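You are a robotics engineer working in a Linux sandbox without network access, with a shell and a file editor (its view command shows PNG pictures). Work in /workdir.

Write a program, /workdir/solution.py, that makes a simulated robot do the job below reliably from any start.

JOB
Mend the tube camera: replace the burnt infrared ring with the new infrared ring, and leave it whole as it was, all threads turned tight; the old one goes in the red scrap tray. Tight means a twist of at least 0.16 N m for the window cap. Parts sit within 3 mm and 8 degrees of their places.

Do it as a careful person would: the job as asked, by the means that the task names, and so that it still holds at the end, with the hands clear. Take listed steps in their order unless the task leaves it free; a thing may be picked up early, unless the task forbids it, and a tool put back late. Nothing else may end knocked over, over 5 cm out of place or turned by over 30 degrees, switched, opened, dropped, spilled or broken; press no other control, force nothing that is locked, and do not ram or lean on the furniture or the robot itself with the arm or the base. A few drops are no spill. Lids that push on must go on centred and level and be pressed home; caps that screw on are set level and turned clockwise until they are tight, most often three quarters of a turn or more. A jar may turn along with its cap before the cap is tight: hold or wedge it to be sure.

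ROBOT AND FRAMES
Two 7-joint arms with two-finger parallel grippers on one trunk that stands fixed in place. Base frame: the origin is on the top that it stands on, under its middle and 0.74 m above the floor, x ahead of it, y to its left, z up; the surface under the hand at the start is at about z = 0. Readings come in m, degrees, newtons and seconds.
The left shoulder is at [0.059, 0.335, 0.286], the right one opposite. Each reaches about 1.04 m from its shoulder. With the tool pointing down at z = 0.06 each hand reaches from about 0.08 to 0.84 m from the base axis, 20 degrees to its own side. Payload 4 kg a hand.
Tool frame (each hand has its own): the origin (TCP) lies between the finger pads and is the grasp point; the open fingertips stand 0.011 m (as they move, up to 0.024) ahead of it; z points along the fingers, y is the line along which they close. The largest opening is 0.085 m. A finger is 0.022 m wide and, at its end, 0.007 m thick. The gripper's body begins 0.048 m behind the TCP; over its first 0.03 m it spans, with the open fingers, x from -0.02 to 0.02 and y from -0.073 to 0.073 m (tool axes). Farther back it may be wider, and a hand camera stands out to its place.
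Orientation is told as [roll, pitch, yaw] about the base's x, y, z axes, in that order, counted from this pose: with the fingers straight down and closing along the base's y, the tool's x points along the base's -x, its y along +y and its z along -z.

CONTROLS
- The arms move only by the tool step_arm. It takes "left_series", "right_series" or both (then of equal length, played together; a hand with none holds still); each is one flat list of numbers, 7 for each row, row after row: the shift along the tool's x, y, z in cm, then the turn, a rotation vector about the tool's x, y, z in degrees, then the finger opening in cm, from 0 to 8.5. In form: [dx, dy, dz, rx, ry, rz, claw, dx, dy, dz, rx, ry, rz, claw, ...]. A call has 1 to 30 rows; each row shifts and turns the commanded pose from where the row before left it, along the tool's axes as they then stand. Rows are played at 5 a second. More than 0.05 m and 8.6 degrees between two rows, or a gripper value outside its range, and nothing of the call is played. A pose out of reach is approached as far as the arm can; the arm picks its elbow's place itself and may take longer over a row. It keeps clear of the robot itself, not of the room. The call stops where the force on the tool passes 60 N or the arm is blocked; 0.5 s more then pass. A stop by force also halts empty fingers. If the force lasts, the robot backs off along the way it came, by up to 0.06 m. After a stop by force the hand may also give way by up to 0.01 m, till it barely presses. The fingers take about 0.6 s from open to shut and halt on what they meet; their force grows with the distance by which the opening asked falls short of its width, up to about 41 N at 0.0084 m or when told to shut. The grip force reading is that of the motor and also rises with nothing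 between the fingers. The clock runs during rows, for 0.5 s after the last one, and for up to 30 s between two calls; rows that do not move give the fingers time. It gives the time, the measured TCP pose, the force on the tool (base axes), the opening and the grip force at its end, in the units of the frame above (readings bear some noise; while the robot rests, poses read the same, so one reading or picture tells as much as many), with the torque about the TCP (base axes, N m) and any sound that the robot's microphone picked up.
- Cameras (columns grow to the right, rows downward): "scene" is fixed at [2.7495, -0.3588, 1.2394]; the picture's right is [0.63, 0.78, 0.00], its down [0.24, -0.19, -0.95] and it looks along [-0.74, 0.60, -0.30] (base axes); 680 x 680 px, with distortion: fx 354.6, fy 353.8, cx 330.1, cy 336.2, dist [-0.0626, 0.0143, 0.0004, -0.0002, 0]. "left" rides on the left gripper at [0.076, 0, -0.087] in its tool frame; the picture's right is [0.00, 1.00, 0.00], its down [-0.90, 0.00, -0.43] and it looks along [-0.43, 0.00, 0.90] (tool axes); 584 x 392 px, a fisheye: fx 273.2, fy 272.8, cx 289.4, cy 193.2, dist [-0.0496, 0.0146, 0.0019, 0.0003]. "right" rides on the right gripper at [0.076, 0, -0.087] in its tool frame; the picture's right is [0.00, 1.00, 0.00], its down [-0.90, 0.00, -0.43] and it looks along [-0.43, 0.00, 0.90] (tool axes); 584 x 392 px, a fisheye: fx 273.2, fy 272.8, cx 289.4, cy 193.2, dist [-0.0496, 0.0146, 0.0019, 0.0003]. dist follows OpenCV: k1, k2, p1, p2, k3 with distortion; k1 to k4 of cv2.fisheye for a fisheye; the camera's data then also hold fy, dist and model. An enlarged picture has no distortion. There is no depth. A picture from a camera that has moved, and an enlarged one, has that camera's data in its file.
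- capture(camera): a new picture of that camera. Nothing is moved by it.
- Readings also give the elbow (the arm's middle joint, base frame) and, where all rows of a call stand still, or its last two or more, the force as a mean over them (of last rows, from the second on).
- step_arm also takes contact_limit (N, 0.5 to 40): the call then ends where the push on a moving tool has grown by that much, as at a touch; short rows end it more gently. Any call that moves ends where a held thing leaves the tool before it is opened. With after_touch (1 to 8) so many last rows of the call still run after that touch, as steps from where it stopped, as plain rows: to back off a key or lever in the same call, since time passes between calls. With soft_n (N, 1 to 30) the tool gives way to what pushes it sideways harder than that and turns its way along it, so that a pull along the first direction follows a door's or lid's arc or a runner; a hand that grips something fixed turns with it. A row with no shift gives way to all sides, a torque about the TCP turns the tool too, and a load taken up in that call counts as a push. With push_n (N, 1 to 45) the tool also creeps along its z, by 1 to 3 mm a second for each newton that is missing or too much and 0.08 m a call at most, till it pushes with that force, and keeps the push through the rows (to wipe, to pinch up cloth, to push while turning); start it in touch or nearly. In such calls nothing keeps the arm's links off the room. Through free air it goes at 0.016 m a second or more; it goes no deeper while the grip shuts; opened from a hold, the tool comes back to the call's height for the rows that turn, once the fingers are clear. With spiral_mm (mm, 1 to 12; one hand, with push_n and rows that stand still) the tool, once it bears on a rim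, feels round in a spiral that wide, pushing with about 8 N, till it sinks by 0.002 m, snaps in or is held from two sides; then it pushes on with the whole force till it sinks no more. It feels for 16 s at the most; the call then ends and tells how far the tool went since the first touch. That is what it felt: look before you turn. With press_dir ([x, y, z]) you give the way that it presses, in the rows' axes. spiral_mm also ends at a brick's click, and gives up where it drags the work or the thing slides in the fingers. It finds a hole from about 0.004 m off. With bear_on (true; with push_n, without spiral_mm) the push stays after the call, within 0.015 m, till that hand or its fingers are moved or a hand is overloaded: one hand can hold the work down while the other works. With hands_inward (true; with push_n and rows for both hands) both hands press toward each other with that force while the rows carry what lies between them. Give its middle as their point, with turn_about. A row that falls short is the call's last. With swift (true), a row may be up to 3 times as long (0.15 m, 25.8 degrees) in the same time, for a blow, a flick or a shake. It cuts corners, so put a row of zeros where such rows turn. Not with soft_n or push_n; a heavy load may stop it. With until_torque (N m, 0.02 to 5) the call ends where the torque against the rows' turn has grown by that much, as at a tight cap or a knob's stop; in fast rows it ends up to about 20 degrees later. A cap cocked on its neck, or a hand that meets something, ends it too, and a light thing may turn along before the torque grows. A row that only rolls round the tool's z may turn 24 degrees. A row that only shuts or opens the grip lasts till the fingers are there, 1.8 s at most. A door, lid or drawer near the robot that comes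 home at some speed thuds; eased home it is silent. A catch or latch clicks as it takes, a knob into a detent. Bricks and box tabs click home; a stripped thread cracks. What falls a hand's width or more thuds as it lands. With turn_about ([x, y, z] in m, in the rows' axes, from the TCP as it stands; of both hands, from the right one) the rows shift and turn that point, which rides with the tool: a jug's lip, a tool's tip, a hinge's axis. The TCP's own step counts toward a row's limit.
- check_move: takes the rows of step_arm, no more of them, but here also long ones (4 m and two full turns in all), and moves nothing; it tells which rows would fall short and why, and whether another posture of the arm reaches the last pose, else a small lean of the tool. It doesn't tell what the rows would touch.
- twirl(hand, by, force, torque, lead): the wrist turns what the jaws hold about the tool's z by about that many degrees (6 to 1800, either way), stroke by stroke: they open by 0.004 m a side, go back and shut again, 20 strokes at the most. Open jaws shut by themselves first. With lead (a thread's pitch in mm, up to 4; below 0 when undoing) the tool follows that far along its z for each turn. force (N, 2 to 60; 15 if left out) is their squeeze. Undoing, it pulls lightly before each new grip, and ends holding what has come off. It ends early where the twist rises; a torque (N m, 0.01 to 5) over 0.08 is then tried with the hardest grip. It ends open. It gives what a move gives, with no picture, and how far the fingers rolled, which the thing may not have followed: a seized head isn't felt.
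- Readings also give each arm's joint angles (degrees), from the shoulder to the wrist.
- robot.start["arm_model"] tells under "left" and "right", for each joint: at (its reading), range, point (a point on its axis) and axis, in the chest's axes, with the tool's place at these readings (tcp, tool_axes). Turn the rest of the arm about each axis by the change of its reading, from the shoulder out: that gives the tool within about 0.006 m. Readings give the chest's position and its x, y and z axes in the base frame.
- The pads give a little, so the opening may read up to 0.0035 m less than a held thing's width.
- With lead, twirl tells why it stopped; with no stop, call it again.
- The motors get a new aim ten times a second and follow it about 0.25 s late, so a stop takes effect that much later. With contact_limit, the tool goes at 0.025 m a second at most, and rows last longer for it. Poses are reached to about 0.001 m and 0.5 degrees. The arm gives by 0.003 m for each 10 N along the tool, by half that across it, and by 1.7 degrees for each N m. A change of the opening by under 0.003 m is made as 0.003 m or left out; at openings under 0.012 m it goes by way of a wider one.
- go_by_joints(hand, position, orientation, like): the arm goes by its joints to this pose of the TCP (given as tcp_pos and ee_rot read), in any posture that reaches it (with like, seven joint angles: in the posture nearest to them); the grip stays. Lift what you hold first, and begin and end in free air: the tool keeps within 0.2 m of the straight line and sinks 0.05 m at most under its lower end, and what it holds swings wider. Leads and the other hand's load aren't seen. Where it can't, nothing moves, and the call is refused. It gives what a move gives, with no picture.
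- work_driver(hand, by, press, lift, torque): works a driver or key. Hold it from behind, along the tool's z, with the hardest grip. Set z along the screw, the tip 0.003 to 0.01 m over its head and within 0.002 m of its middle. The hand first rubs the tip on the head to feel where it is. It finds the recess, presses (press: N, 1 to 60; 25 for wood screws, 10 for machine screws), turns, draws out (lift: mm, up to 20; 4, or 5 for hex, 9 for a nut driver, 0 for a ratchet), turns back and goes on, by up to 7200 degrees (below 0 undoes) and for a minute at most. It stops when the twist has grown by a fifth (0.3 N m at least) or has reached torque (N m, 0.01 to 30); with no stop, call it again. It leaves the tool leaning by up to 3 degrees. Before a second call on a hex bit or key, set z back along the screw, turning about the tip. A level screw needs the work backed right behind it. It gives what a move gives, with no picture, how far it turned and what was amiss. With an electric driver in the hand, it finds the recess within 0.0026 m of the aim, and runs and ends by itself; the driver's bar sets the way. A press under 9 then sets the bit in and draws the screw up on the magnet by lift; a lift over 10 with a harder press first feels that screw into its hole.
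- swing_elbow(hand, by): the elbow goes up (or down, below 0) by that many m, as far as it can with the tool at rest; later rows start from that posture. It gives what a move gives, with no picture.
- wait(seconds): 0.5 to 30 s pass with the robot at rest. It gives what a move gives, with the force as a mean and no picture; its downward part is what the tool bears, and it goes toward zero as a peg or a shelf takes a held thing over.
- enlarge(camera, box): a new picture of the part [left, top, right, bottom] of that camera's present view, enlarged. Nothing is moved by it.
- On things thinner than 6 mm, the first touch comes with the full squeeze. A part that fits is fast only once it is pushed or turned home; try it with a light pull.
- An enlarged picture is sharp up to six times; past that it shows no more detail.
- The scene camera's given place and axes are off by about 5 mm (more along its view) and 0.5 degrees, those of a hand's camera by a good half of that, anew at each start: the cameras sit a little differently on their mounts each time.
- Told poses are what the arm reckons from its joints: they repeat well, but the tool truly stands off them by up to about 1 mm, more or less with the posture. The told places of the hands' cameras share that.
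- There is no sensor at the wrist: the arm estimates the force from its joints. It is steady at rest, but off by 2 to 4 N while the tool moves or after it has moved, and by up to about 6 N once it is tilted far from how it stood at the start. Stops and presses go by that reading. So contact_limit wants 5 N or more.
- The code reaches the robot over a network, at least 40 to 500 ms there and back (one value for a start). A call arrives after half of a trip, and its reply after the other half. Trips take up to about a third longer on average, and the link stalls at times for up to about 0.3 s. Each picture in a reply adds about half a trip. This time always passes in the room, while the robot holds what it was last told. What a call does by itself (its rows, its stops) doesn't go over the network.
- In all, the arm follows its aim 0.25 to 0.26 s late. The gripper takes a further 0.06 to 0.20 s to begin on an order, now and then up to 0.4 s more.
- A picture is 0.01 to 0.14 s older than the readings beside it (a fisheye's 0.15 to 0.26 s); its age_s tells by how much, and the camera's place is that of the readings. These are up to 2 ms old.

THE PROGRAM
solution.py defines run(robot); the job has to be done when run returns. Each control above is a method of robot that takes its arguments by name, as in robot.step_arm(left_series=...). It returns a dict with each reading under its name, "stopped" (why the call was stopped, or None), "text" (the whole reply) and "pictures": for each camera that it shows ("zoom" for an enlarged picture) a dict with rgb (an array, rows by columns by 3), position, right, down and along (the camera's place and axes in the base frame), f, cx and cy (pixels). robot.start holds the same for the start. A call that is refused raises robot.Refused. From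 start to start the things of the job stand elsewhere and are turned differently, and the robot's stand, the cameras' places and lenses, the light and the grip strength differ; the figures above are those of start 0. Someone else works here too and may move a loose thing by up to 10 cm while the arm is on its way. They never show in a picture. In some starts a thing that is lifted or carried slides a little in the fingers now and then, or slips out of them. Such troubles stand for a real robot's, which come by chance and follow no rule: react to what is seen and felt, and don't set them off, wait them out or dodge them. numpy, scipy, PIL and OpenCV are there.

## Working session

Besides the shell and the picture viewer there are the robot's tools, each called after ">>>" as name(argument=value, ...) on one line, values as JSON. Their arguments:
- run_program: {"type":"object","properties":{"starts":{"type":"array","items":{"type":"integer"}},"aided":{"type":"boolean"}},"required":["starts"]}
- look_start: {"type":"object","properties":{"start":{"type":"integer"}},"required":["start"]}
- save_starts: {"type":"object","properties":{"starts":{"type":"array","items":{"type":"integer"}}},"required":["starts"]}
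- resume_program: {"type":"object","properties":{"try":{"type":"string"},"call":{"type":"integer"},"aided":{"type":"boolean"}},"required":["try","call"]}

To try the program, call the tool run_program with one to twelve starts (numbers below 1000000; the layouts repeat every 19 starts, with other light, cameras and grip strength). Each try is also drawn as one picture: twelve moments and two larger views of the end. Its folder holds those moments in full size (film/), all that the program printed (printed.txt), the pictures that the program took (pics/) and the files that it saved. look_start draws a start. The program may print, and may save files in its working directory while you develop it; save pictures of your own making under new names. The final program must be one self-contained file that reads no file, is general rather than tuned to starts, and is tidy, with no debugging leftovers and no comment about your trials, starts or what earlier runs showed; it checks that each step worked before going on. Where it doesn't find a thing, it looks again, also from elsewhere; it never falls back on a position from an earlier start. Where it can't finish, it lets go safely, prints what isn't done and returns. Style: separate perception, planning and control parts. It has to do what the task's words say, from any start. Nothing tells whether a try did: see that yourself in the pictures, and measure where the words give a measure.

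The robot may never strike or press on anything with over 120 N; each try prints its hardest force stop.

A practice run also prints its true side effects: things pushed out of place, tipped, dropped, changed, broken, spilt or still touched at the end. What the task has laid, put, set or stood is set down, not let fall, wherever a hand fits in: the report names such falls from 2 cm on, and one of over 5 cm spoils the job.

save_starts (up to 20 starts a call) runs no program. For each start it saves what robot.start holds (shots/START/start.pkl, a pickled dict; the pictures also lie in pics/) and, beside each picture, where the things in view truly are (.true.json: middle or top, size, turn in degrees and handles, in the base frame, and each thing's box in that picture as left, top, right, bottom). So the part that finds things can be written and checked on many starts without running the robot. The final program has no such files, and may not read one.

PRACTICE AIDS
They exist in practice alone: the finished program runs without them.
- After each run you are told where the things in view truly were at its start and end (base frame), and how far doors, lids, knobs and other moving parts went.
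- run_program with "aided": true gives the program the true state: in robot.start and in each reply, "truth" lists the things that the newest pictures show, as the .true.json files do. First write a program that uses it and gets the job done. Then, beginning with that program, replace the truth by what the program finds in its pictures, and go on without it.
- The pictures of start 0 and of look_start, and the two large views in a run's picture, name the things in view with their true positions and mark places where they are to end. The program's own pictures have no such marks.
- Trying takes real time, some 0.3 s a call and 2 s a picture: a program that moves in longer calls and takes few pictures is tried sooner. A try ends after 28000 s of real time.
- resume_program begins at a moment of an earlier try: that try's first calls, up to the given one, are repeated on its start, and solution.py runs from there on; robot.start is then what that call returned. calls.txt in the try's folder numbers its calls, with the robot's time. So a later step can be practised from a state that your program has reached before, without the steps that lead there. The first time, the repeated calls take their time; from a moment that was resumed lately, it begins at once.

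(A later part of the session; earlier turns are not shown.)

```bash
cd /workdir; for s in 7 12 14 17 5; do echo == $s; awk '/> pull_shade/{f=1} /> park|RAISED/{f=0} f' runs/015_start$s/printed.txt | grep " l step" | sed 's/ T[0-9]* t[0-9]* l step//; s/ Tz.*j7 [0-9-]*//' | cut -c1-110 | head -11; done; grep -h -c FALLBACK runs/015_start*/printed.txt | tr '\n' ' '; grep -h MOUNT runs/015_start*/printed.txt; grep NONE runs/015_start*/printed.txt | cut -c1-170
```

```text
== 7
   #47 n3  p[ 0.6025 -0.066   0.1382] r[ 0.1 -0.3 89.7] F[-1.   1.6  0.4]  
   #48 n3  p[ 0.6022 -0.0655  0.1386] r[ 0.1 -0.4 89.8] F[ 0.8  1.3 -8.2]  
   #50 n3  p[ 0.6024 -0.0656  0.1385] r[ 0.1 -0.5 89.8] F[  0.8   1.2 -13.4]  
   #52 n3  p[ 0.6025 -0.0654  0.1382] r[ 0.1 -0.5 89.8] F[  1.8   1.9 -14. ]  
   #53 n3  p[ 0.6025 -0.0652  0.1382] r[ 0.1 -0.5 89.9] F[  3.2   0.3 -14. ]  
   #54 n3  p[ 0.6023 -0.0652  0.1382] r[ 0.1 -0.5 89.9] F[  4.1  -0.5 -15.3]  
   #55 n3  p[ 0.6022 -0.0651  0.1382] r[ 0.2 -0.6 89.8] F[  5.8  -2.1 -15.5]  
   #57 n3  p[ 0.602  -0.065   0.1384] r[ 0.4 -0.8 89.8] F[  6.   -1.2 -15.6]  
   #58 n3  p[ 0.6026 -0.0659  0.1386] r[ 0.4 -0.9 89.8] F[ 0.2  1.8 -0.7] STOP stopped in row 3 (left hand): t
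   #60 n11  p[ 0.6006 -0.063   0.1537] r[ 1.7 -2.7 89.9] F[ 1.   1.3 -4.2] STOP stopped in row 11 (left hand):
== 12
   #47 n3  p[ 0.5841 -0.0643  0.1374] r[-0.1 -0.1 90.2] F[-0.7  3.   1.9]  
   #48 n3  p[ 0.5842 -0.0641  0.138 ] r[ 0.  -0.2 90.2] F[ 0.1  2.7 -6.6]  
   #50 n3  p[ 0.584  -0.0641  0.1385] r[-0.1 -0.4 90.2] F[  1.1   1.  -12.9]  
   #52 n3  p[ 0.5837 -0.064   0.1377] r[-0.1 -0.5 90.3] F[  2.6   1.8 -12.3]  
   #53 n3  p[ 0.5835 -0.0638  0.1377] r[-0.1 -0.5 90.2] F[  3.2   1.3 -12.2]  
   #54 n3  p[ 0.5831 -0.0634  0.1378] r[ 0.1 -0.6 90.2] F[  4.   -0.3 -14.3]  
   #55 n3  p[ 0.5829 -0.0633  0.1379] r[ 0.2 -0.8 90.3] F[  4.9  -0.7 -15.1]  
   #57 n3  p[ 0.5827 -0.0631  0.1379] r[ 0.3 -0.9 90.3] F[  6.1  -1.2 -15.3]  
   #58 n3  p[ 0.5826 -0.0636  0.1379] r[ 0.3 -0.9 90.3] F[2.9 0.7 1.6] STOP stopped in row 3 (left hand): the 
   #60 n11  p[ 0.5805 -0.0613  0.1546] r[ 1.7 -2.8 90.4] F[ 1.8  2.7 -3.9] STOP stopped in row 11 (left hand):
== 14
   #50 n3  p[ 0.4883 -0.18    0.1387] r[ 0.   0.1 89.9] F[-0.4  1.4  3.7]  
   #51 n3  p[ 0.4881 -0.18    0.1395] r[ 0.   0.  89.9] F[ 1.2  0.5 -4.7]  
   #52 n3  p[ 0.4879 -0.1797  0.1415] r[-0.1  0.  89.9] F[  1.   -0.2 -10.9]  
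   #54 n3  p[ 0.4881 -0.1798  0.1389] r[ 0.1 -0.2 89.9] F[  0.8  -0.6 -15.3]  
   #56 n3  p[ 0.4879 -0.1794  0.1386] r[ 0.  -0.2 90. ] F[  1.4  -0.8 -15.3]  
   #57 n3  p[ 0.4878 -0.1794  0.1386] r[ 0.  -0.3 90. ] F[  2.8  -2.5 -16.1]  
   #58 n3  p[ 0.4876 -0.1791  0.1387] r[ 0.  -0.6 90. ] F[  3.8  -3.6 -16.7]  
   #59 n3  p[ 0.4872 -0.1789  0.1388] r[ 0.1 -0.8 90. ] F[  4.7  -3.1 -16. ]  
   #60 n3  p[ 0.4871 -0.1788  0.1388] r[ 0.1 -1.  89.9] F[  5.3  -3.7 -16.6]  
   #61 n3  p[ 0.4868 -0.1788  0.139 ] r[ 0.2 -1.1 89.9] F[-0.1  0.5 -5.1] STOP stopped in row 3 (left hand): t
   #63 n11  p[ 0.485  -0.1761  0.1544] r[ 1.2 -3.4 90. ] F[-1.4 -1.3 -3.8] STOP stopped in row 11 (left hand):
== 17
   #45 n3  p[ 0.4515 -0.1563  0.1379] r[ 0.3  0.3 90. ] F[1.6 0.  0.3]  
   #46 n3  p[ 0.4511 -0.1558  0.138 ] r[ 0.3  0.2 90. ] F[ 2.7 -2.2 -9.3]  
   #48 n3  p[ 0.4512 -0.156   0.1379] r[ 0.3  0.1 90.1] F[  1.8  -0.4 -16.9]  
   #50 n3  p[ 0.4511 -0.1558  0.1377] r[ 0.4  0.1 90.1] F[  2.9  -1.1 -18.5]  
   #51 n3  p[ 0.451  -0.1556  0.1377] r[ 0.4  0.  90.1] F[  4.6  -3.  -19.7]  
   #53 n3  p[ 0.4509 -0.1555  0.1377] r[ 0.4 -0.2 90.1] F[  5.9  -4.5 -20.3]  
   #54 n3  p[ 0.4511 -0.1559  0.1596] r[ 0.3  0.1 90. ] F[-0.2 -1.4 -0.7]  ['heard: pop']
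   #56 n3  p[ 0.4513 -0.1558  0.1649] r[ 0.3  0.  90. ] F[-0.3 -1.1 -2.1]  
   #58 n6  p[ 0.4518 -0.1565  0.2005] r[ 0.3  0.  90. ] F[-1.1  2.1 -0.5]  
== 5
   #45 n3  p[ 0.5312 -0.0663  0.1375] r[-0.2 -0.1 90.1] F[ 1.6  1.1 -2. ]  
   #46 n3  p[ 0.5309 -0.0661  0.1376] r[-0.2 -0.2 90.1] F[ 0.7  0.6 -8.9]  
   #48 n3  p[ 0.531  -0.0655  0.138 ] r[-0.1 -0.4 90.2] F[  0.6   1.8 -17.6]  
   #50 n3  p[ 0.531  -0.0648  0.1374] r[-0.2 -0.4 90.3] F[  2.4   2.2 -23.3]  
   #52 n3  p[ 0.5319 -0.0662  0.156 ] r[-0.4  0.2 89.8] F[-0.8  4.9 -1.7]  ['heard: pop']
   #54 n3  p[ 0.5316 -0.0665  0.1593] r[-0.2  0.2 89.9] F[-1.4  3.3 -2. ]  
   #55 n3  p[ 0.5311 -0.0665  0.161 ] r[-0.2  0.3 89.8] F[-0.2  0.  -1.6]  
   #56 n3  p[ 0.531  -0.0668  0.1645] r[-0.1  0.3 89.8] F[ 0.4 -0.3 -2.6]  
   #58 n6  p[ 0.5306 -0.0662  0.1994] r[-0.1  0.3 89.8] F[-0.1  0.5 -1.8]  
0 0 0 0 0 0 0 0 1 0 MOUNT [-3.5657  0.3811  1.4627] tube [0.4441 0.0639 0.0091]
MOUNT [ 1.5384  0.9156 -3.8102] tube [ 0.5027 -0.0782  0.0093]
MOUNT [-3.032  -1.5326  1.5343] tube [ 0.5841 -0.0641  0.0092]
MOUNT [0.6073 1.4232 0.0807] tube [ 0.4883 -0.1799  0.0095]
MOUNT [ 2.2884 -1.5965 -0.8037] tube [ 0.4514 -0.1563  0.0094]
MOUNT [-0.4049 -1.5398  3.1523] tube [ 0.4684 -0.0164  0.0094]
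MOUNT [ 1.8302 -1.5945 -0.7702] tube [ 0.4872 -0.0658  0.0096]
MOUNT [-3.518   1.0894  1.5067] tube [ 0.531  -0.0655  0.0089]
MOUNT [ 0.6839  0.3585 -3.6293] tube [ 0.6023 -0.0659  0.0096]
MOUNT [ 2.1181 -0.9462 -4.9477] tube [ 0.5081 -0.0607  0.0082]
runs/015_start12/printed.txt:  #6 MEAS sun shade guess [ 0.516 -0.026  0.079] -> NONE true [ 0.584 -0.064  0.079] yaw 84.0 tilt 0
runs/015_start14/printed.txt:  #6 MEAS sun shade guess [ 0.531 -0.075  0.079] -> NONE true [ 0.605 -0.136  0.079] yaw 107.0 tilt 0
runs/015_start7/printed.txt:  #6 MEAS sun shade guess [ 0.53  -0.027  0.079] -> NONE true [ 0.602 -0.065  0.079] yaw 89.0 tilt 0
runs/015_start7/printed.txt:  #8 MEAS sun shade guess [ 0.603 -0.065  0.079] -> NONE true [ 0.602 -0.065  0.079] yaw 89.0 tilt 0
```

```bash
cd /workdir; cat > dev/stat.py <<'E'
import numpy as np
# planar static model: shoulder torque for a hand leaning back toward the shoulder
def cap(r,lean,z=0.137,tmax=39,g=9.81):
    L1,L2,L3=.421,.314,.31; a=np.radians(lean)
    w=np.array([r-L3*np.sin(a), z+L3*np.cos(a)-.286]); D=np.hypot(*w)
    if D>L1+L2: return np.nan,np.nan,np.nan
    el=np.arctan2(w[1],w[0])+np.arccos((L1**2+D**2-L2**2)/(2*L1*D)); e=L1*np.array([np.cos(el),np.sin(el)])
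    f=(w-e)/L2; t=np.array([np.sin(a),-np.cos(a)])
    m=[(1.16,e[0]*.1/.421),(1.16,e[0]*.327/.421),(.93,e[0]+f[0]*.075),(.68,e[0]+f[0]*.272),(.68,w[0]+t[0]*.045),(.5,w[0]+t[0]*.135),(1.15,w[0]+t[0]*.22)]
    tg=g*sum(k*x for k,x in m); tw=g*(.68*.045+.5*.135+1.15*.22)*t[0]
    j6=np.degrees(np.arctan2(f[1],f[0])-np.arctan2(t[1],t[0]))
    return (tmax-tg)/r, (9-tw)/max(L3*t[0],1e-6), j6
for r in (.5,.55,.6,.62,.65,.675,.72):
    print(r,' | '.join('%d: %.0f w%.0f j6 %.0f'%(l,cap(r,l)[0],min(cap(r,l)[1],99),cap(r,l)[2]) for l in (0,15,25,35,45,55)))
E
python3 dev/stat.py; for s in 7 12 14 17 5 9; do grep -m1 -A400 "> calibrate" runs/015_start$s/printed.txt | grep -m1 "feel_top 0" ; done; grep -B3 -A12 "> carry_tube" runs/015_start14/printed.txt | cut -c1-170;  sed -n 1,16p runs/015_start7/printed.txt | cut -c1-200; ls runs/015_start7/pics | head -12
```

```text
0.5 0: 38 w99 j6 55 | 15: 43 w99 j6 30 | 25: 45 w58 j6 12 | 35: 47 w40 j6 -7 | 45: 48 w30 j6 -29 | 55: 48 w24 j6 -55
0.55 0: 30 w99 j6 60 | 15: 35 w99 j6 35 | 25: 37 w58 j6 17 | 35: 39 w40 j6 -2 | 45: 40 w30 j6 -23 | 55: 40 w24 j6 -46
0.6 0: 24 w99 j6 67 | 15: 28 w99 j6 40 | 25: 31 w58 j6 22 | 35: 33 w40 j6 3 | 45: 34 w30 j6 -18 | 55: 34 w24 j6 -39
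0.62 0: 22 w99 j6 70 | 15: 26 w99 j6 43 | 25: 28 w58 j6 24 | 35: 30 w40 j6 5 | 45: 31 w30 j6 -15 | 55: 32 w24 j6 -36
0.65 0: 19 w99 j6 75 | 15: 23 w99 j6 46 | 25: 25 w58 j6 27 | 35: 27 w40 j6 8 | 45: 28 w30 j6 -12 | 55: 29 w24 j6 -32
0.675 0: 16 w99 j6 81 | 15: 20 w99 j6 50 | 25: 23 w58 j6 31 | 35: 24 w40 j6 11 | 45: 26 w30 j6 -9 | 55: 26 w24 j6 -29
0.72 0: nan wnan j6 nan | 15: 16 w99 j6 57 | 25: 19 w58 j6 37 | 35: 20 w40 j6 17 | 45: 22 w30 j6 -3 | 55: 22 w24 j6 -23
< feel_top 0.1435985116411359
< feel_top 0.1431985116411359
< feel_top 0.14349851164113592
< feel_top 0.14339851164113593
< feel_top 0.14289851164113593
< feel_top 0.1421985116411359
< grip_body True
> free_spot tube camera
< free_spot [ 0.488 -0.18   0.009]
> carry_tube [ 0.488 -0.18   0.009]
   #28 T48 t40 r step n2  p[ 0.6055 -0.1393  0.0614] r[  0.8  82.  -89.1] F[ 1.8 -1.6 -4.3] Tz-0.12 w51.1 g36.9 j7 115  
   #29 T58 t43 r step n11  p[ 0.4871 -0.1832  0.0662] r[  1.2  82.  -88.7] F[ 1.6  0.1 -3.7] Tz0.23 w51.1 g36.7 j7 119  
   #30 T64 t45 r step n9 {'contact_limit': 6.0} p[ 0.4877 -0.1831  0.0547] r[  1.1  82.1 -88.7] F[ 2.6 -0.9 -1.5] Tz0.46 w51.1 g36.7 j7 120 STOP stopped in row 6 
   #31 T67 t45 r step n1  p[ 0.4878 -0.183   0.0547] r[  1.2  82.1 -88.7] F[ 3.  -0.2 -0.2] Tz0.40 w51.1 g36.2 j7 120  
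> calibrate 
   #32 T77 t48 l step n12  p[ 0.4874 -0.1806  0.188 ] r[  0.2  -0.2 -89.5] F[ 1.4  1.  -1.9] Tz-0.19 w85.3 g0.2 j7 -132  
  #34 MEAS sun shade guess [ 0.488 -0.18   0.078] -> [ 0.4869 -0.1805  0.0796] lean [0. 0.] sup 0.98 lamp 0.0 true [ 0.487 -0.18   0.079] yaw 107.0 tilt 0 ERR [-0.1 -0.5 
   #35 T94 t53 l step n12  p[ 0.4881 -0.1801  0.1879] r[   0.    -0.2 -180. ] F[-0.1  0.  -2.2] Tz-0.01 w85.3 g0.0 j7 -46  
   #36 T105 t56 l step n12  p[ 0.4884 -0.1803  0.1881] r[ 0.   0.  89.7] F[-1.   0.8 -1.7] Tz0.01 w85.3 g0.1 j7 40  
  #38 MEAS sun shade guess [ 0.488 -0.18   0.078] -> [ 0.4897 -0.1793  0.0795] lean [0. 0.] sup 0.99 lamp 0.0 true [ 0.487 -0.18   0.079] yaw 107.0 tilt 0 ERR [2.7 0.7 0.
> feel_top sun shade
   #39 T115 t58 l step n1  p[ 0.4882 -0.1805  0.1881] r[ 0.1  0.  89.9] F[-0.9  0.9 -1.6] Tz0.01 w49.3 g0.0 j7 40  
> survey 
   #1 T2 t3 r step n12  p[ 0.4401 -0.3601  0.2796] r[  0.    0.2 -90.3] F[-2.1  0.8  1.2] Tz0.08 w85.3 g0.1 j7 86  
   #2 T4 t5 l step n4  p[0.4702 0.0501 0.2994] r[0.  0.1 0. ] F[-2.   1.3  1.5] Tz0.20 w85.3 g0.0 j7 138  
  #4 capture
> spot_part sun shade 0.07900000000000001
  #6 MEAS sun shade guess [ 0.53  -0.027  0.079] -> NONE true [ 0.602 -0.065  0.079] yaw 89.0 tilt 0
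  #8 MEAS sun shade guess [ 0.603 -0.065  0.079] -> NONE true [ 0.602 -0.065  0.079] yaw 89.0 tilt 0
  FALLBACK
< spot_part [ 0.602 -0.065  0.079]
> spot_part new infrared ring 0.009000000000000001
  #10 MEAS new infrared ring guess [0.52  0.123 0.009] -> [0.5216 0.1243 0.0057] lean [0. 0.] sup 1.00 lamp -2.4 true [0.521 0.126 0.009] yaw 28.0 tilt 0 ERR [ 0.6 -1.7 -3.3]
< spot_part [0.5216 0.1243 0.0057]
   #11 T16 t13 l step n12  p[0.5251 0.065  0.2897] r[ 0.1  0.  90. ] F[-1.9 -0.7  0.9] Tz-0.06 w85.3 g0.1 j7 61  
   #12 T19 t16 l step n12  p[0.58   0.0799 0.2806] r[  0.1  -0.3 180. ] F[-0.8  1.   0.9] Tz-0.09 w85.3 g0.2 j7 -18  
  #14 capture
> hold_tube 
000_left.json
000_left.png
000_right.json
000_right.png
000_scene.json
000_scene.png
005_left.json
005_left.png
007_zoom.json
007_zoom.png
009_zoom.json
009_zoom.png
```

```bash
cd /workdir && cat build.sh && cat src/a_head.py src/b_perc.py
```

```text
#!/bin/sh
cd /workdir; cat src/a_head.py src/b_perc.py src/c_plan.py src/d_ctrl.py src/e_job.py > solution.py
for p in "$@"; do cat dev/$p.py >> solution.py; done
python3 -m py_compile solution.py && wc -l solution.py
"""Mend the tube camera.

The right hand holds the camera's body from the side. The left hand takes off
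the sun shade, the window cap, the lens collar and the lamp diffuser, lays the
burnt infrared ring in the scrap tray, and builds the camera up again round the
new ring. Lengths are in metres and angles in degrees, in the base frame.
"""
from dataclasses import dataclass

import cv2
import numpy as np
from scipy.optimize import least_squares
from scipy.spatial.transform import Rotation

MM = 0.001
UP = np.array([0.0, 0.0, 1.0])


# =============================================================================
# The things of the job
# =============================================================================

@dataclass(frozen=True)
class Part:
    """A round part that stands on its foot. Its place is the middle of that foot."""
    name: str
    radius: float
    height: float
    seat: float            # its foot over the tube camera's foot, when built in
    circles: tuple         # edges that show: (radius, height, "all", "near" or "far" half)
    face: tuple            # (radius, height) of a circle on which it has its tint
    tint: str
    bite: float = 0.0      # the fingertips over its foot, when it is held
    squeeze: float = 0.0   # by how much the opening asked falls short of its width
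    lamps: bool = False    # it bears the circle of lamps or of their windows


RING_CIRCLES = ((20.5 * MM, 8 * MM, "all"), (7.5 * MM, 8 * MM, "all"))
SHADE = Part("sun shade", 29.5 * MM, 64 * MM, 70 * MM,
             ((29.5 * MM, 64 * MM, "all"), (26.8 * MM, 64 * MM, "all")),
             (28.2 * MM, 64 * MM), "light", 39 * MM, 12 * MM)
CAP = Part("window cap", 26 * MM, 43 * MM, 80 * MM,
           ((22 * MM, 43 * MM, "all"), (8.15 * MM, 43 * MM, "all"), (26 * MM, 42 * MM, "far")),
           (23.5 * MM, 43 * MM), "dark", 18 * MM, 7 * MM)
COLLAR = Part("lens collar", 12.5 * MM, 11 * MM, 108 * MM,
              ((12.5 * MM, 11 * MM, "all"), (12.5 * MM, 0.0, "near"), (8.5 * MM, 11 * MM, "far")),
              (10.5 * MM, 11 * MM), "dark", 2 * MM, 2 * MM)
DIFFUSER = Part("lamp diffuser", 20.5 * MM, 9 * MM, 99 * MM,
                ((20.5 * MM, 9 * MM, "all"), (7.5 * MM, 9 * MM, "all")),
                (9.8 * MM, 9 * MM), "light", 1.5 * MM, 6 * MM, True)
OLD_RING = Part("burnt infrared ring", 20.5 * MM, 11 * MM, 88 * MM, RING_CIRCLES,
                (9.5 * MM, 8 * MM), "brown", 2 * MM, 6 * MM, True)
NEW_RING = Part("new infrared ring", 20.5 * MM, 11 * MM, 88 * MM, RING_CIRCLES,
                (9.5 * MM, 8 * MM), "green", 2 * MM, 6 * MM, True)
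LENS = Part("lens", 6.6 * MM, 0.0, 116 * MM, ((4.1 * MM, 0.0, "all"),), (2.5 * MM, 0.0), "any")
TUBE = Part("tube camera", 43 * MM, 134 * MM, 0.0, (), (), "any")

BODY_WIDTH = 51 * MM        # of the tube camera, where it is held
BODY_GRIP_HEIGHT = 47 * MM
THREAD_PITCH = 1.5 * MM
THREAD_LENGTH = 4.5 * MM
BOARD_TOP = 9 * MM          # things stand on the job board, or on the table at 0
TRAY_SIZE = (0.10, 0.11)
TRAY_HEIGHT = 22 * MM
LAMP_RADIUS = 15 * MM
LAMP_COUNT = 12


class Trouble(Exception):
    """A step did not work out."""


class Slipped(Trouble):
    """The part that was carried has left the fingers."""


def heading(degrees):
    """Level unit vectors at these angles from the base's x."""
    a = np.radians(degrees)
    return np.stack([np.cos(a), np.sin(a), np.zeros_like(a)], axis=-1)


def at_height(point, z):
    return np.array([point[0], point[1], z])


def gap(a, b):
    """Level distance between points."""
    return np.linalg.norm(np.asarray(a)[..., :2] - np.asarray(b)[..., :2], axis=-1)


def wrap(angle, period=360.0):
    return (angle + period / 2) % period - period / 2


# =============================================================================
# Perception
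# =============================================================================

class View:
    """A picture of a hand's camera, plain (fisheye) or enlarged (pinhole)."""

    def __init__(self, picture, mount_error=0.0):
        self.image = cv2.GaussianBlur(np.asarray(picture["rgb"], np.float32), (0, 0), 0.7)
        self.eye = np.asarray(picture["position"], float) + mount_error
        self.axes = np.array([picture["right"], picture["down"], picture["along"]], float)
        self.focal = (picture["f"], picture.get("fy", picture["f"]))
        self.middle = (picture["cx"], picture["cy"])
        self.fisheye = picture["dist"] if picture.get("model") == "fisheye" else None

    def colours(self, points):
        """The colours in which an array (rows, columns, 3) of points shows; black outside."""
        u, v = project(points, self.eye, self.axes, self.focal, self.middle, self.fisheye)
        return cv2.remap(self.image, u.astype(np.float32), v.astype(np.float32), cv2.INTER_LINEAR)

    def plan(self, xs, ys, z):
        """The picture as a map of the level plane at height z: rows along x, columns along y."""
        x, y = np.meshgrid(xs, ys, indexing="ij")
        return self.colours(np.dstack([x, y, np.full_like(x, z)]))

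    def onto_level(self, point, z):
        """Where the line of sight through a point meets the height z."""
        return self.eye + (point - self.eye) * (z - self.eye[2]) / (point[2] - self.eye[2])


def project(points, eye, axes, focal, middle, fisheye):
    q = (points - eye) @ axes.T
    if fisheye is None:
        scale = 1 / np.maximum(q[..., 2], 1e-6)
    else:
        r = np.hypot(q[..., 0], q[..., 1]) + 1e-12
        t = np.arctan2(r, q[..., 2])
        scale = t * np.polyval([*fisheye[::-1], 1.0], t * t) / r
    return middle[0] + focal[0] * q[..., 0] * scale, middle[1] + focal[1] * q[..., 1] * scale


@dataclass
class Fix:
    """Where a part was seen."""
    foot: np.ndarray
    axis: np.ndarray
    support: float         # the share of its edges that showed
    lamp_angle: float = 0.0


def circle_angles(view, foot, side, count):
    """Directions, in degrees, of the part of a circle that shows from this view."""
    if side == "all":
        return np.linspace(0, 360, count, endpoint=False)
    to_eye = view.eye - foot
    middle = np.degrees(np.arctan2(to_eye[1], to_eye[0])) + (0 if side == "near" else 180)
    return middle + np.linspace(-70, 70, max(count * 2 // 5, 4))


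def slopes(plan, blur):
    """Relative change of each colour from cell to cell, along x and along y."""
    tone = cv2.GaussianBlur(np.log(plan + 25), (0, 0), blur)
    return np.gradient(tone, axis=0), np.gradient(tone, axis=1)


def outline_match(view, part, xs, ys, z, circles):
    """For each cell of a map: how well edges follow the part's circles if its foot is there."""
    cell = xs[1] - xs[0]
    reach = int(part.radius / cell) + 2
    wide_xs = xs[0] + cell * np.arange(-reach, len(xs) + reach)
    wide_ys = ys[0] + cell * np.arange(-reach, len(ys) + reach)
    middle = np.array([xs.mean(), ys.mean(), z])
    total, count = 0.0, 0
    for height in {circle[1] for circle in circles}:
        gx, gy = slopes(view.plan(wide_xs, wide_ys, z + height), 1.0)
        strength = (gx * gx + gy * gy).sum(axis=2) + 0.03 ** 2
        field = ((gx * gx - gy * gy).sum(axis=2) / strength, 2 * (gx * gy).sum(axis=2) / strength)
        kernels = np.zeros((2, 2 * reach + 1, 2 * reach + 1), np.float32)
        for radius, _, side in (circle for circle in circles if circle[1] == height):
            angles = circle_angles(view, middle, side, int(12 * radius / cell))
            i, j = np.rint(reach + heading(angles)[:, :2] * radius / cell).astype(int).T
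            for kernel, weights in zip(kernels, heading(2 * angles).T):
                np.add.at(kernel, (i, j), weights)
            count += len(angles)
        total = total + sum(cv2.filter2D(f, -1, k) for f, k in zip(field, kernels))
    return total[reach:-reach, reach:-reach] / count


def edge_points(view, foot, frame, circle, width):
    """The strongest edge across a circle, all along it: (points, whether each is a true edge)."""
    radius, height, side = circle
    angles = circle_angles(view, foot, side, int(np.clip(radius / (0.25 * MM), 32, 96)))
    out, along = heading(angles) @ frame.T, heading(angles + 90) @ frame.T
    step = 0.1 * MM
    across = np.arange(-width - 2 * step, width + 2.5 * step, step)
    lines = foot + height * frame[:, 2] + out[:, None] * (radius + across)[None, :, None]
    profile = np.mean([view.colours(lines + s * MM * along[:, None]) for s in (-0.5, -0.25, 0, 0.25, 0.5)], axis=0)
    profile = cv2.GaussianBlur(profile, (9, 1), 1.3, borderType=cv2.BORDER_REPLICATE)
    change = np.linalg.norm(profile[:, 2:] - profile[:, :-2], axis=2)
    rows, peak = np.arange(len(angles)), 1 + change[:, 1:-1].argmax(axis=1)
    before, top, after = (change[rows, peak + k] for k in (-1, 0, 1))
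    bend = np.minimum(before - 2 * top + after, -1e-6)
    shift = across[peak + 1] + step * np.clip(0.5 * (before - after) / bend, -0.5, 0.5)
    real = (top >= np.maximum(before, after)) & (top > 0.018 * (profile.mean(axis=(1, 2)) + 25))
    return foot + height * frame[:, 2] + out * (radius + shift)[:, None], real


def fit_part(view, part, foot, free_height=True, free_lean=False):
    """Refine a part's place, and if asked its lean, until its circles lie on the picture's edges."""
    free = np.array([True, True, free_height, free_lean, free_lean])
    state = np.array([*(foot / MM), 0.0, 0.0])

    def unpack(values):
        full = state.copy()
        full[free] = values
        return full[:3] * MM, Rotation.from_rotvec([full[3], full[4], 0], degrees=True).as_matrix()

    def misses(values, rays, radii, heights):
        place, frame = unpack(values)
        middles = place + heights[:, None] * frame[:, 2] - view.eye
        hits = rays * ((middles @ frame[:, 2]) / (rays @ frame[:, 2]))[:, None]
        return (np.linalg.norm(hits - middles, axis=1) - radii) / MM

    support = 0.0
    for width in (1.3 * MM, 1.0 * MM, 0.7 * MM):
        found = [edge_points(view, *unpack(state[free]), circle, width) for circle in part.circles]
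        real = np.concatenate([flags for _, flags in found])
        if real.sum() < 12:
            return Fix(foot, UP, 0.0)
        rays = np.concatenate([points for points, _ in found])[real] - view.eye
        sizes = np.concatenate([[circle[:2]] * len(flags) for circle, (_, flags) in zip(part.circles, found)])[real]
        result = least_squares(misses, state[free], args=(rays, *sizes.T), loss="cauchy", f_scale=0.15)
        state[free] = result.x
        support = np.sum(np.abs(result.fun) < 0.28) / len(real)
    place, frame = unpack(state[free])
    return Fix(place, frame[:, 2], support)


def tint_at(view, part, foot):
    """The name of the colour of a part's face, if it stands there."""
    around = heading(np.linspace(0, 360, 60, endpoint=False))[None]
    top = foot + part.face[1] * UP
    face = np.median(view.colours(top + around * part.face[0])[0], axis=0) + 10
    ground = np.percentile(view.colours(top + around * (part.radius + 12 * MM))[0].mean(axis=1), 70) + 10
    red, green, blue = np.log(face)
    if green - max(red, blue) > 0.10:
        return "green"
    if red - green > 0.7:
        return "red"
    if red - blue > 0.28 and red - green > 0.15:
        return "brown"
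    return "dark" if face.mean() < 0.7 * ground else "light"


def lamp_angle(view, part, foot):
    """Direction of one of the evenly spaced lamps (or their windows) on a ring."""
    angles = np.arange(0, 360, 2.0)
    top = foot + part.height * UP
    face = np.median(view.colours(foot + part.face[1] * UP + heading(angles)[None] * part.face[0])[0], axis=0)
    unlike = np.linalg.norm(view.colours(top + heading(angles)[None] * LAMP_RADIUS)[0] - face, axis=1)
    wave = np.sum(np.minimum(unlike, np.percentile(unlike, 75)) * np.exp(1j * LAMP_COUNT * np.radians(angles)))
    return np.degrees(np.angle(wave)) / LAMP_COUNT


def measure_part(view, part, guess, spread, rise, likely_level=False):
    """A part's place in an enlarged picture, up to spread aside and rise over or under the guess; or None.

    With likely_level it may also lean, but is taken to be level at the guess's height unless it clearly is not.
    """
    cell = 0.5 * MM
    steps = np.arange(-spread, spread + cell / 2, cell)
    top = guess + part.height * UP
    layers = int(np.ceil(rise / (0.03 * (view.eye[2] - top[2]))))
    starts = []
    for z in guess[2] + np.linspace(-rise, rise, 2 * layers + 1):
        middle = view.onto_level(top, z + part.height)
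        match = outline_match(view, part, middle[0] + steps, middle[1] + steps, z, part.circles)
        i, j = np.unravel_index(match.argmax(), match.shape)
        starts.append(np.array([middle[0] + steps[i], middle[1] + steps[j], z]))
    fits = [(0.0, fit_part(view, part, start, rise > 0)) for start in starts]
    if likely_level:
        fits += [(-0.08, fit_part(view, part, fit.foot, True, True)) for _, fit in fits]
        fits.append((0.08, fit_part(view, part, starts[layers], False)))
    fix = max(fits, key=lambda entry: entry[0] + entry[1].support)[1]
    if fix.support < 0.5 or part.tint not in ("any", tint_at(view, part, fix.foot)):
        return None
    if part.lamps:
        fix.lamp_angle = lamp_angle(view, part, fix.foot)
    return fix


TABLE_XS = np.arange(0.28, 0.76, MM)
TABLE_YS = np.arange(-0.42, 0.46, MM)


def likely_places(view, part, z, count=3):
    """The places in a wide picture that look most like the part with its foot at height z."""
    circles = [circle for circle in part.circles if circle[2] == "all"]
    if part is CAP:
        circles.append((CAP.radius, CAP.height, "all"))
    match = outline_match(view, part, TABLE_XS, TABLE_YS, z, circles)
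    peaks = np.argwhere((match == cv2.dilate(match, np.ones((25, 25)))) & (match > 0.25))
    places = []
    for i, j in sorted(peaks, key=lambda peak: -match[tuple(peak)])[:40]:
        foot = np.array([TABLE_XS[i], TABLE_YS[j], z])
        if tint_at(view, part, foot) == part.tint:
            places.append((match[i, j], foot))
    return places[:count]


@dataclass
class Tray:
    middle: np.ndarray     # of its rim
    turn: float            # direction of its long sides


def find_tray(view, tolerance):
    """The red patch that has the tray's size, to within a share of tolerance."""
    z = BOARD_TOP + TRAY_HEIGHT
    tone = np.log(view.plan(TABLE_XS, TABLE_YS, z) + 10)
    red = (tone[..., 0] - tone[..., 1] > 0.4) & (tone[..., 1] - tone[..., 2] < 0.2)
    red = cv2.morphologyEx(red.astype(np.uint8), cv2.MORPH_OPEN, np.ones((3, 3)))
    red = cv2.morphologyEx(red, cv2.MORPH_CLOSE, np.ones((9, 9)))
    best = None
    for contour in cv2.findContours(red, cv2.RETR_EXTERNAL, cv2.CHAIN_APPROX_NONE)[0]:
        (j, i), (width, length), angle = cv2.minAreaRect(contour)
        error = np.abs(np.sort([width, length]) * MM / TRAY_SIZE - 1).max()
        if error < tolerance and cv2.contourArea(contour) > 0.5 * width * length:
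            tolerance = error
            best = Tray(np.array([TABLE_XS[0] + i * MM, TABLE_YS[0] + j * MM, z]),
                        90 - angle if width > length else -angle)
    return best


def bare_ground(view):
    """A map of where the view shows plain grey board or table, with no edge and nothing on it."""
    plan = view.plan(TABLE_XS, TABLE_YS, BOARD_TOP / 2)
    gx, gy = slopes(plan, 2.5)
    tone = cv2.GaussianBlur(np.log(plan + 10), (0, 0), 1.5)
    taken = np.sqrt((gx * gx + gy * gy).sum(axis=2)) > 0.016
    taken |= (tone[..., 0] - tone[..., 2] > 0.18) | (tone.mean(axis=2) < np.log(72))
    return cv2.dilate(taken.astype(np.uint8), np.ones((7, 7))) == 0



class Eye:
    """The camera of a hand."""

    def __init__(self, hand):
        self.hand = hand
        picture = hand.robot.start["pictures"][hand.side]
        self.size = np.array(picture["rgb"].shape[1::-1])
        self.model = View(picture)
        self.offset = hand.measured_axes.T @ (self.model.eye - hand.position)
        self.axes = self.model.axes @ hand.measured_axes
        self.mount_error = np.zeros(3)      # in the tool's axes

    def take(self, control, key, **arguments):
        self.hand.call("wait", seconds=0.5)
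        picture = self.hand.call_camera(control, **arguments)[key]
        return View(picture, self.hand.measured_axes @ self.mount_error)

    def wide(self):
        return self.take("capture", self.hand.side)

    def close(self, middle, radius):
        """An enlarged view of a level disc, or None if that is out of sight."""
        tool = self.hand.measured_axes
        rim = middle + radius * heading(np.arange(0, 360, 30))
        pixels = np.array(project(rim, self.hand.position + tool @ self.offset, self.axes @ tool.T,
                                  self.model.focal, self.model.middle, self.model.fisheye))
        centre = (pixels.min(axis=1) + pixels.max(axis=1)) / 2
        if np.any(centre < 0) or np.any(centre > self.size):
            return None
        half = np.clip(np.ptp(pixels, axis=1).max() / 2, 48, self.size.min() / 2)
        centre = np.clip(centre, half, self.size - half)
        return self.take("enlarge", "zoom", box=[int(v) for v in (*(centre - half), *(centre + half))])

    def measure(self, part, guess, spread, rise, likely_level=False):
        view = self.close(guess + part.height * UP, part.radius + spread + rise)
        return view and measure_part(view, part, guess, spread, rise, likely_level)
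```

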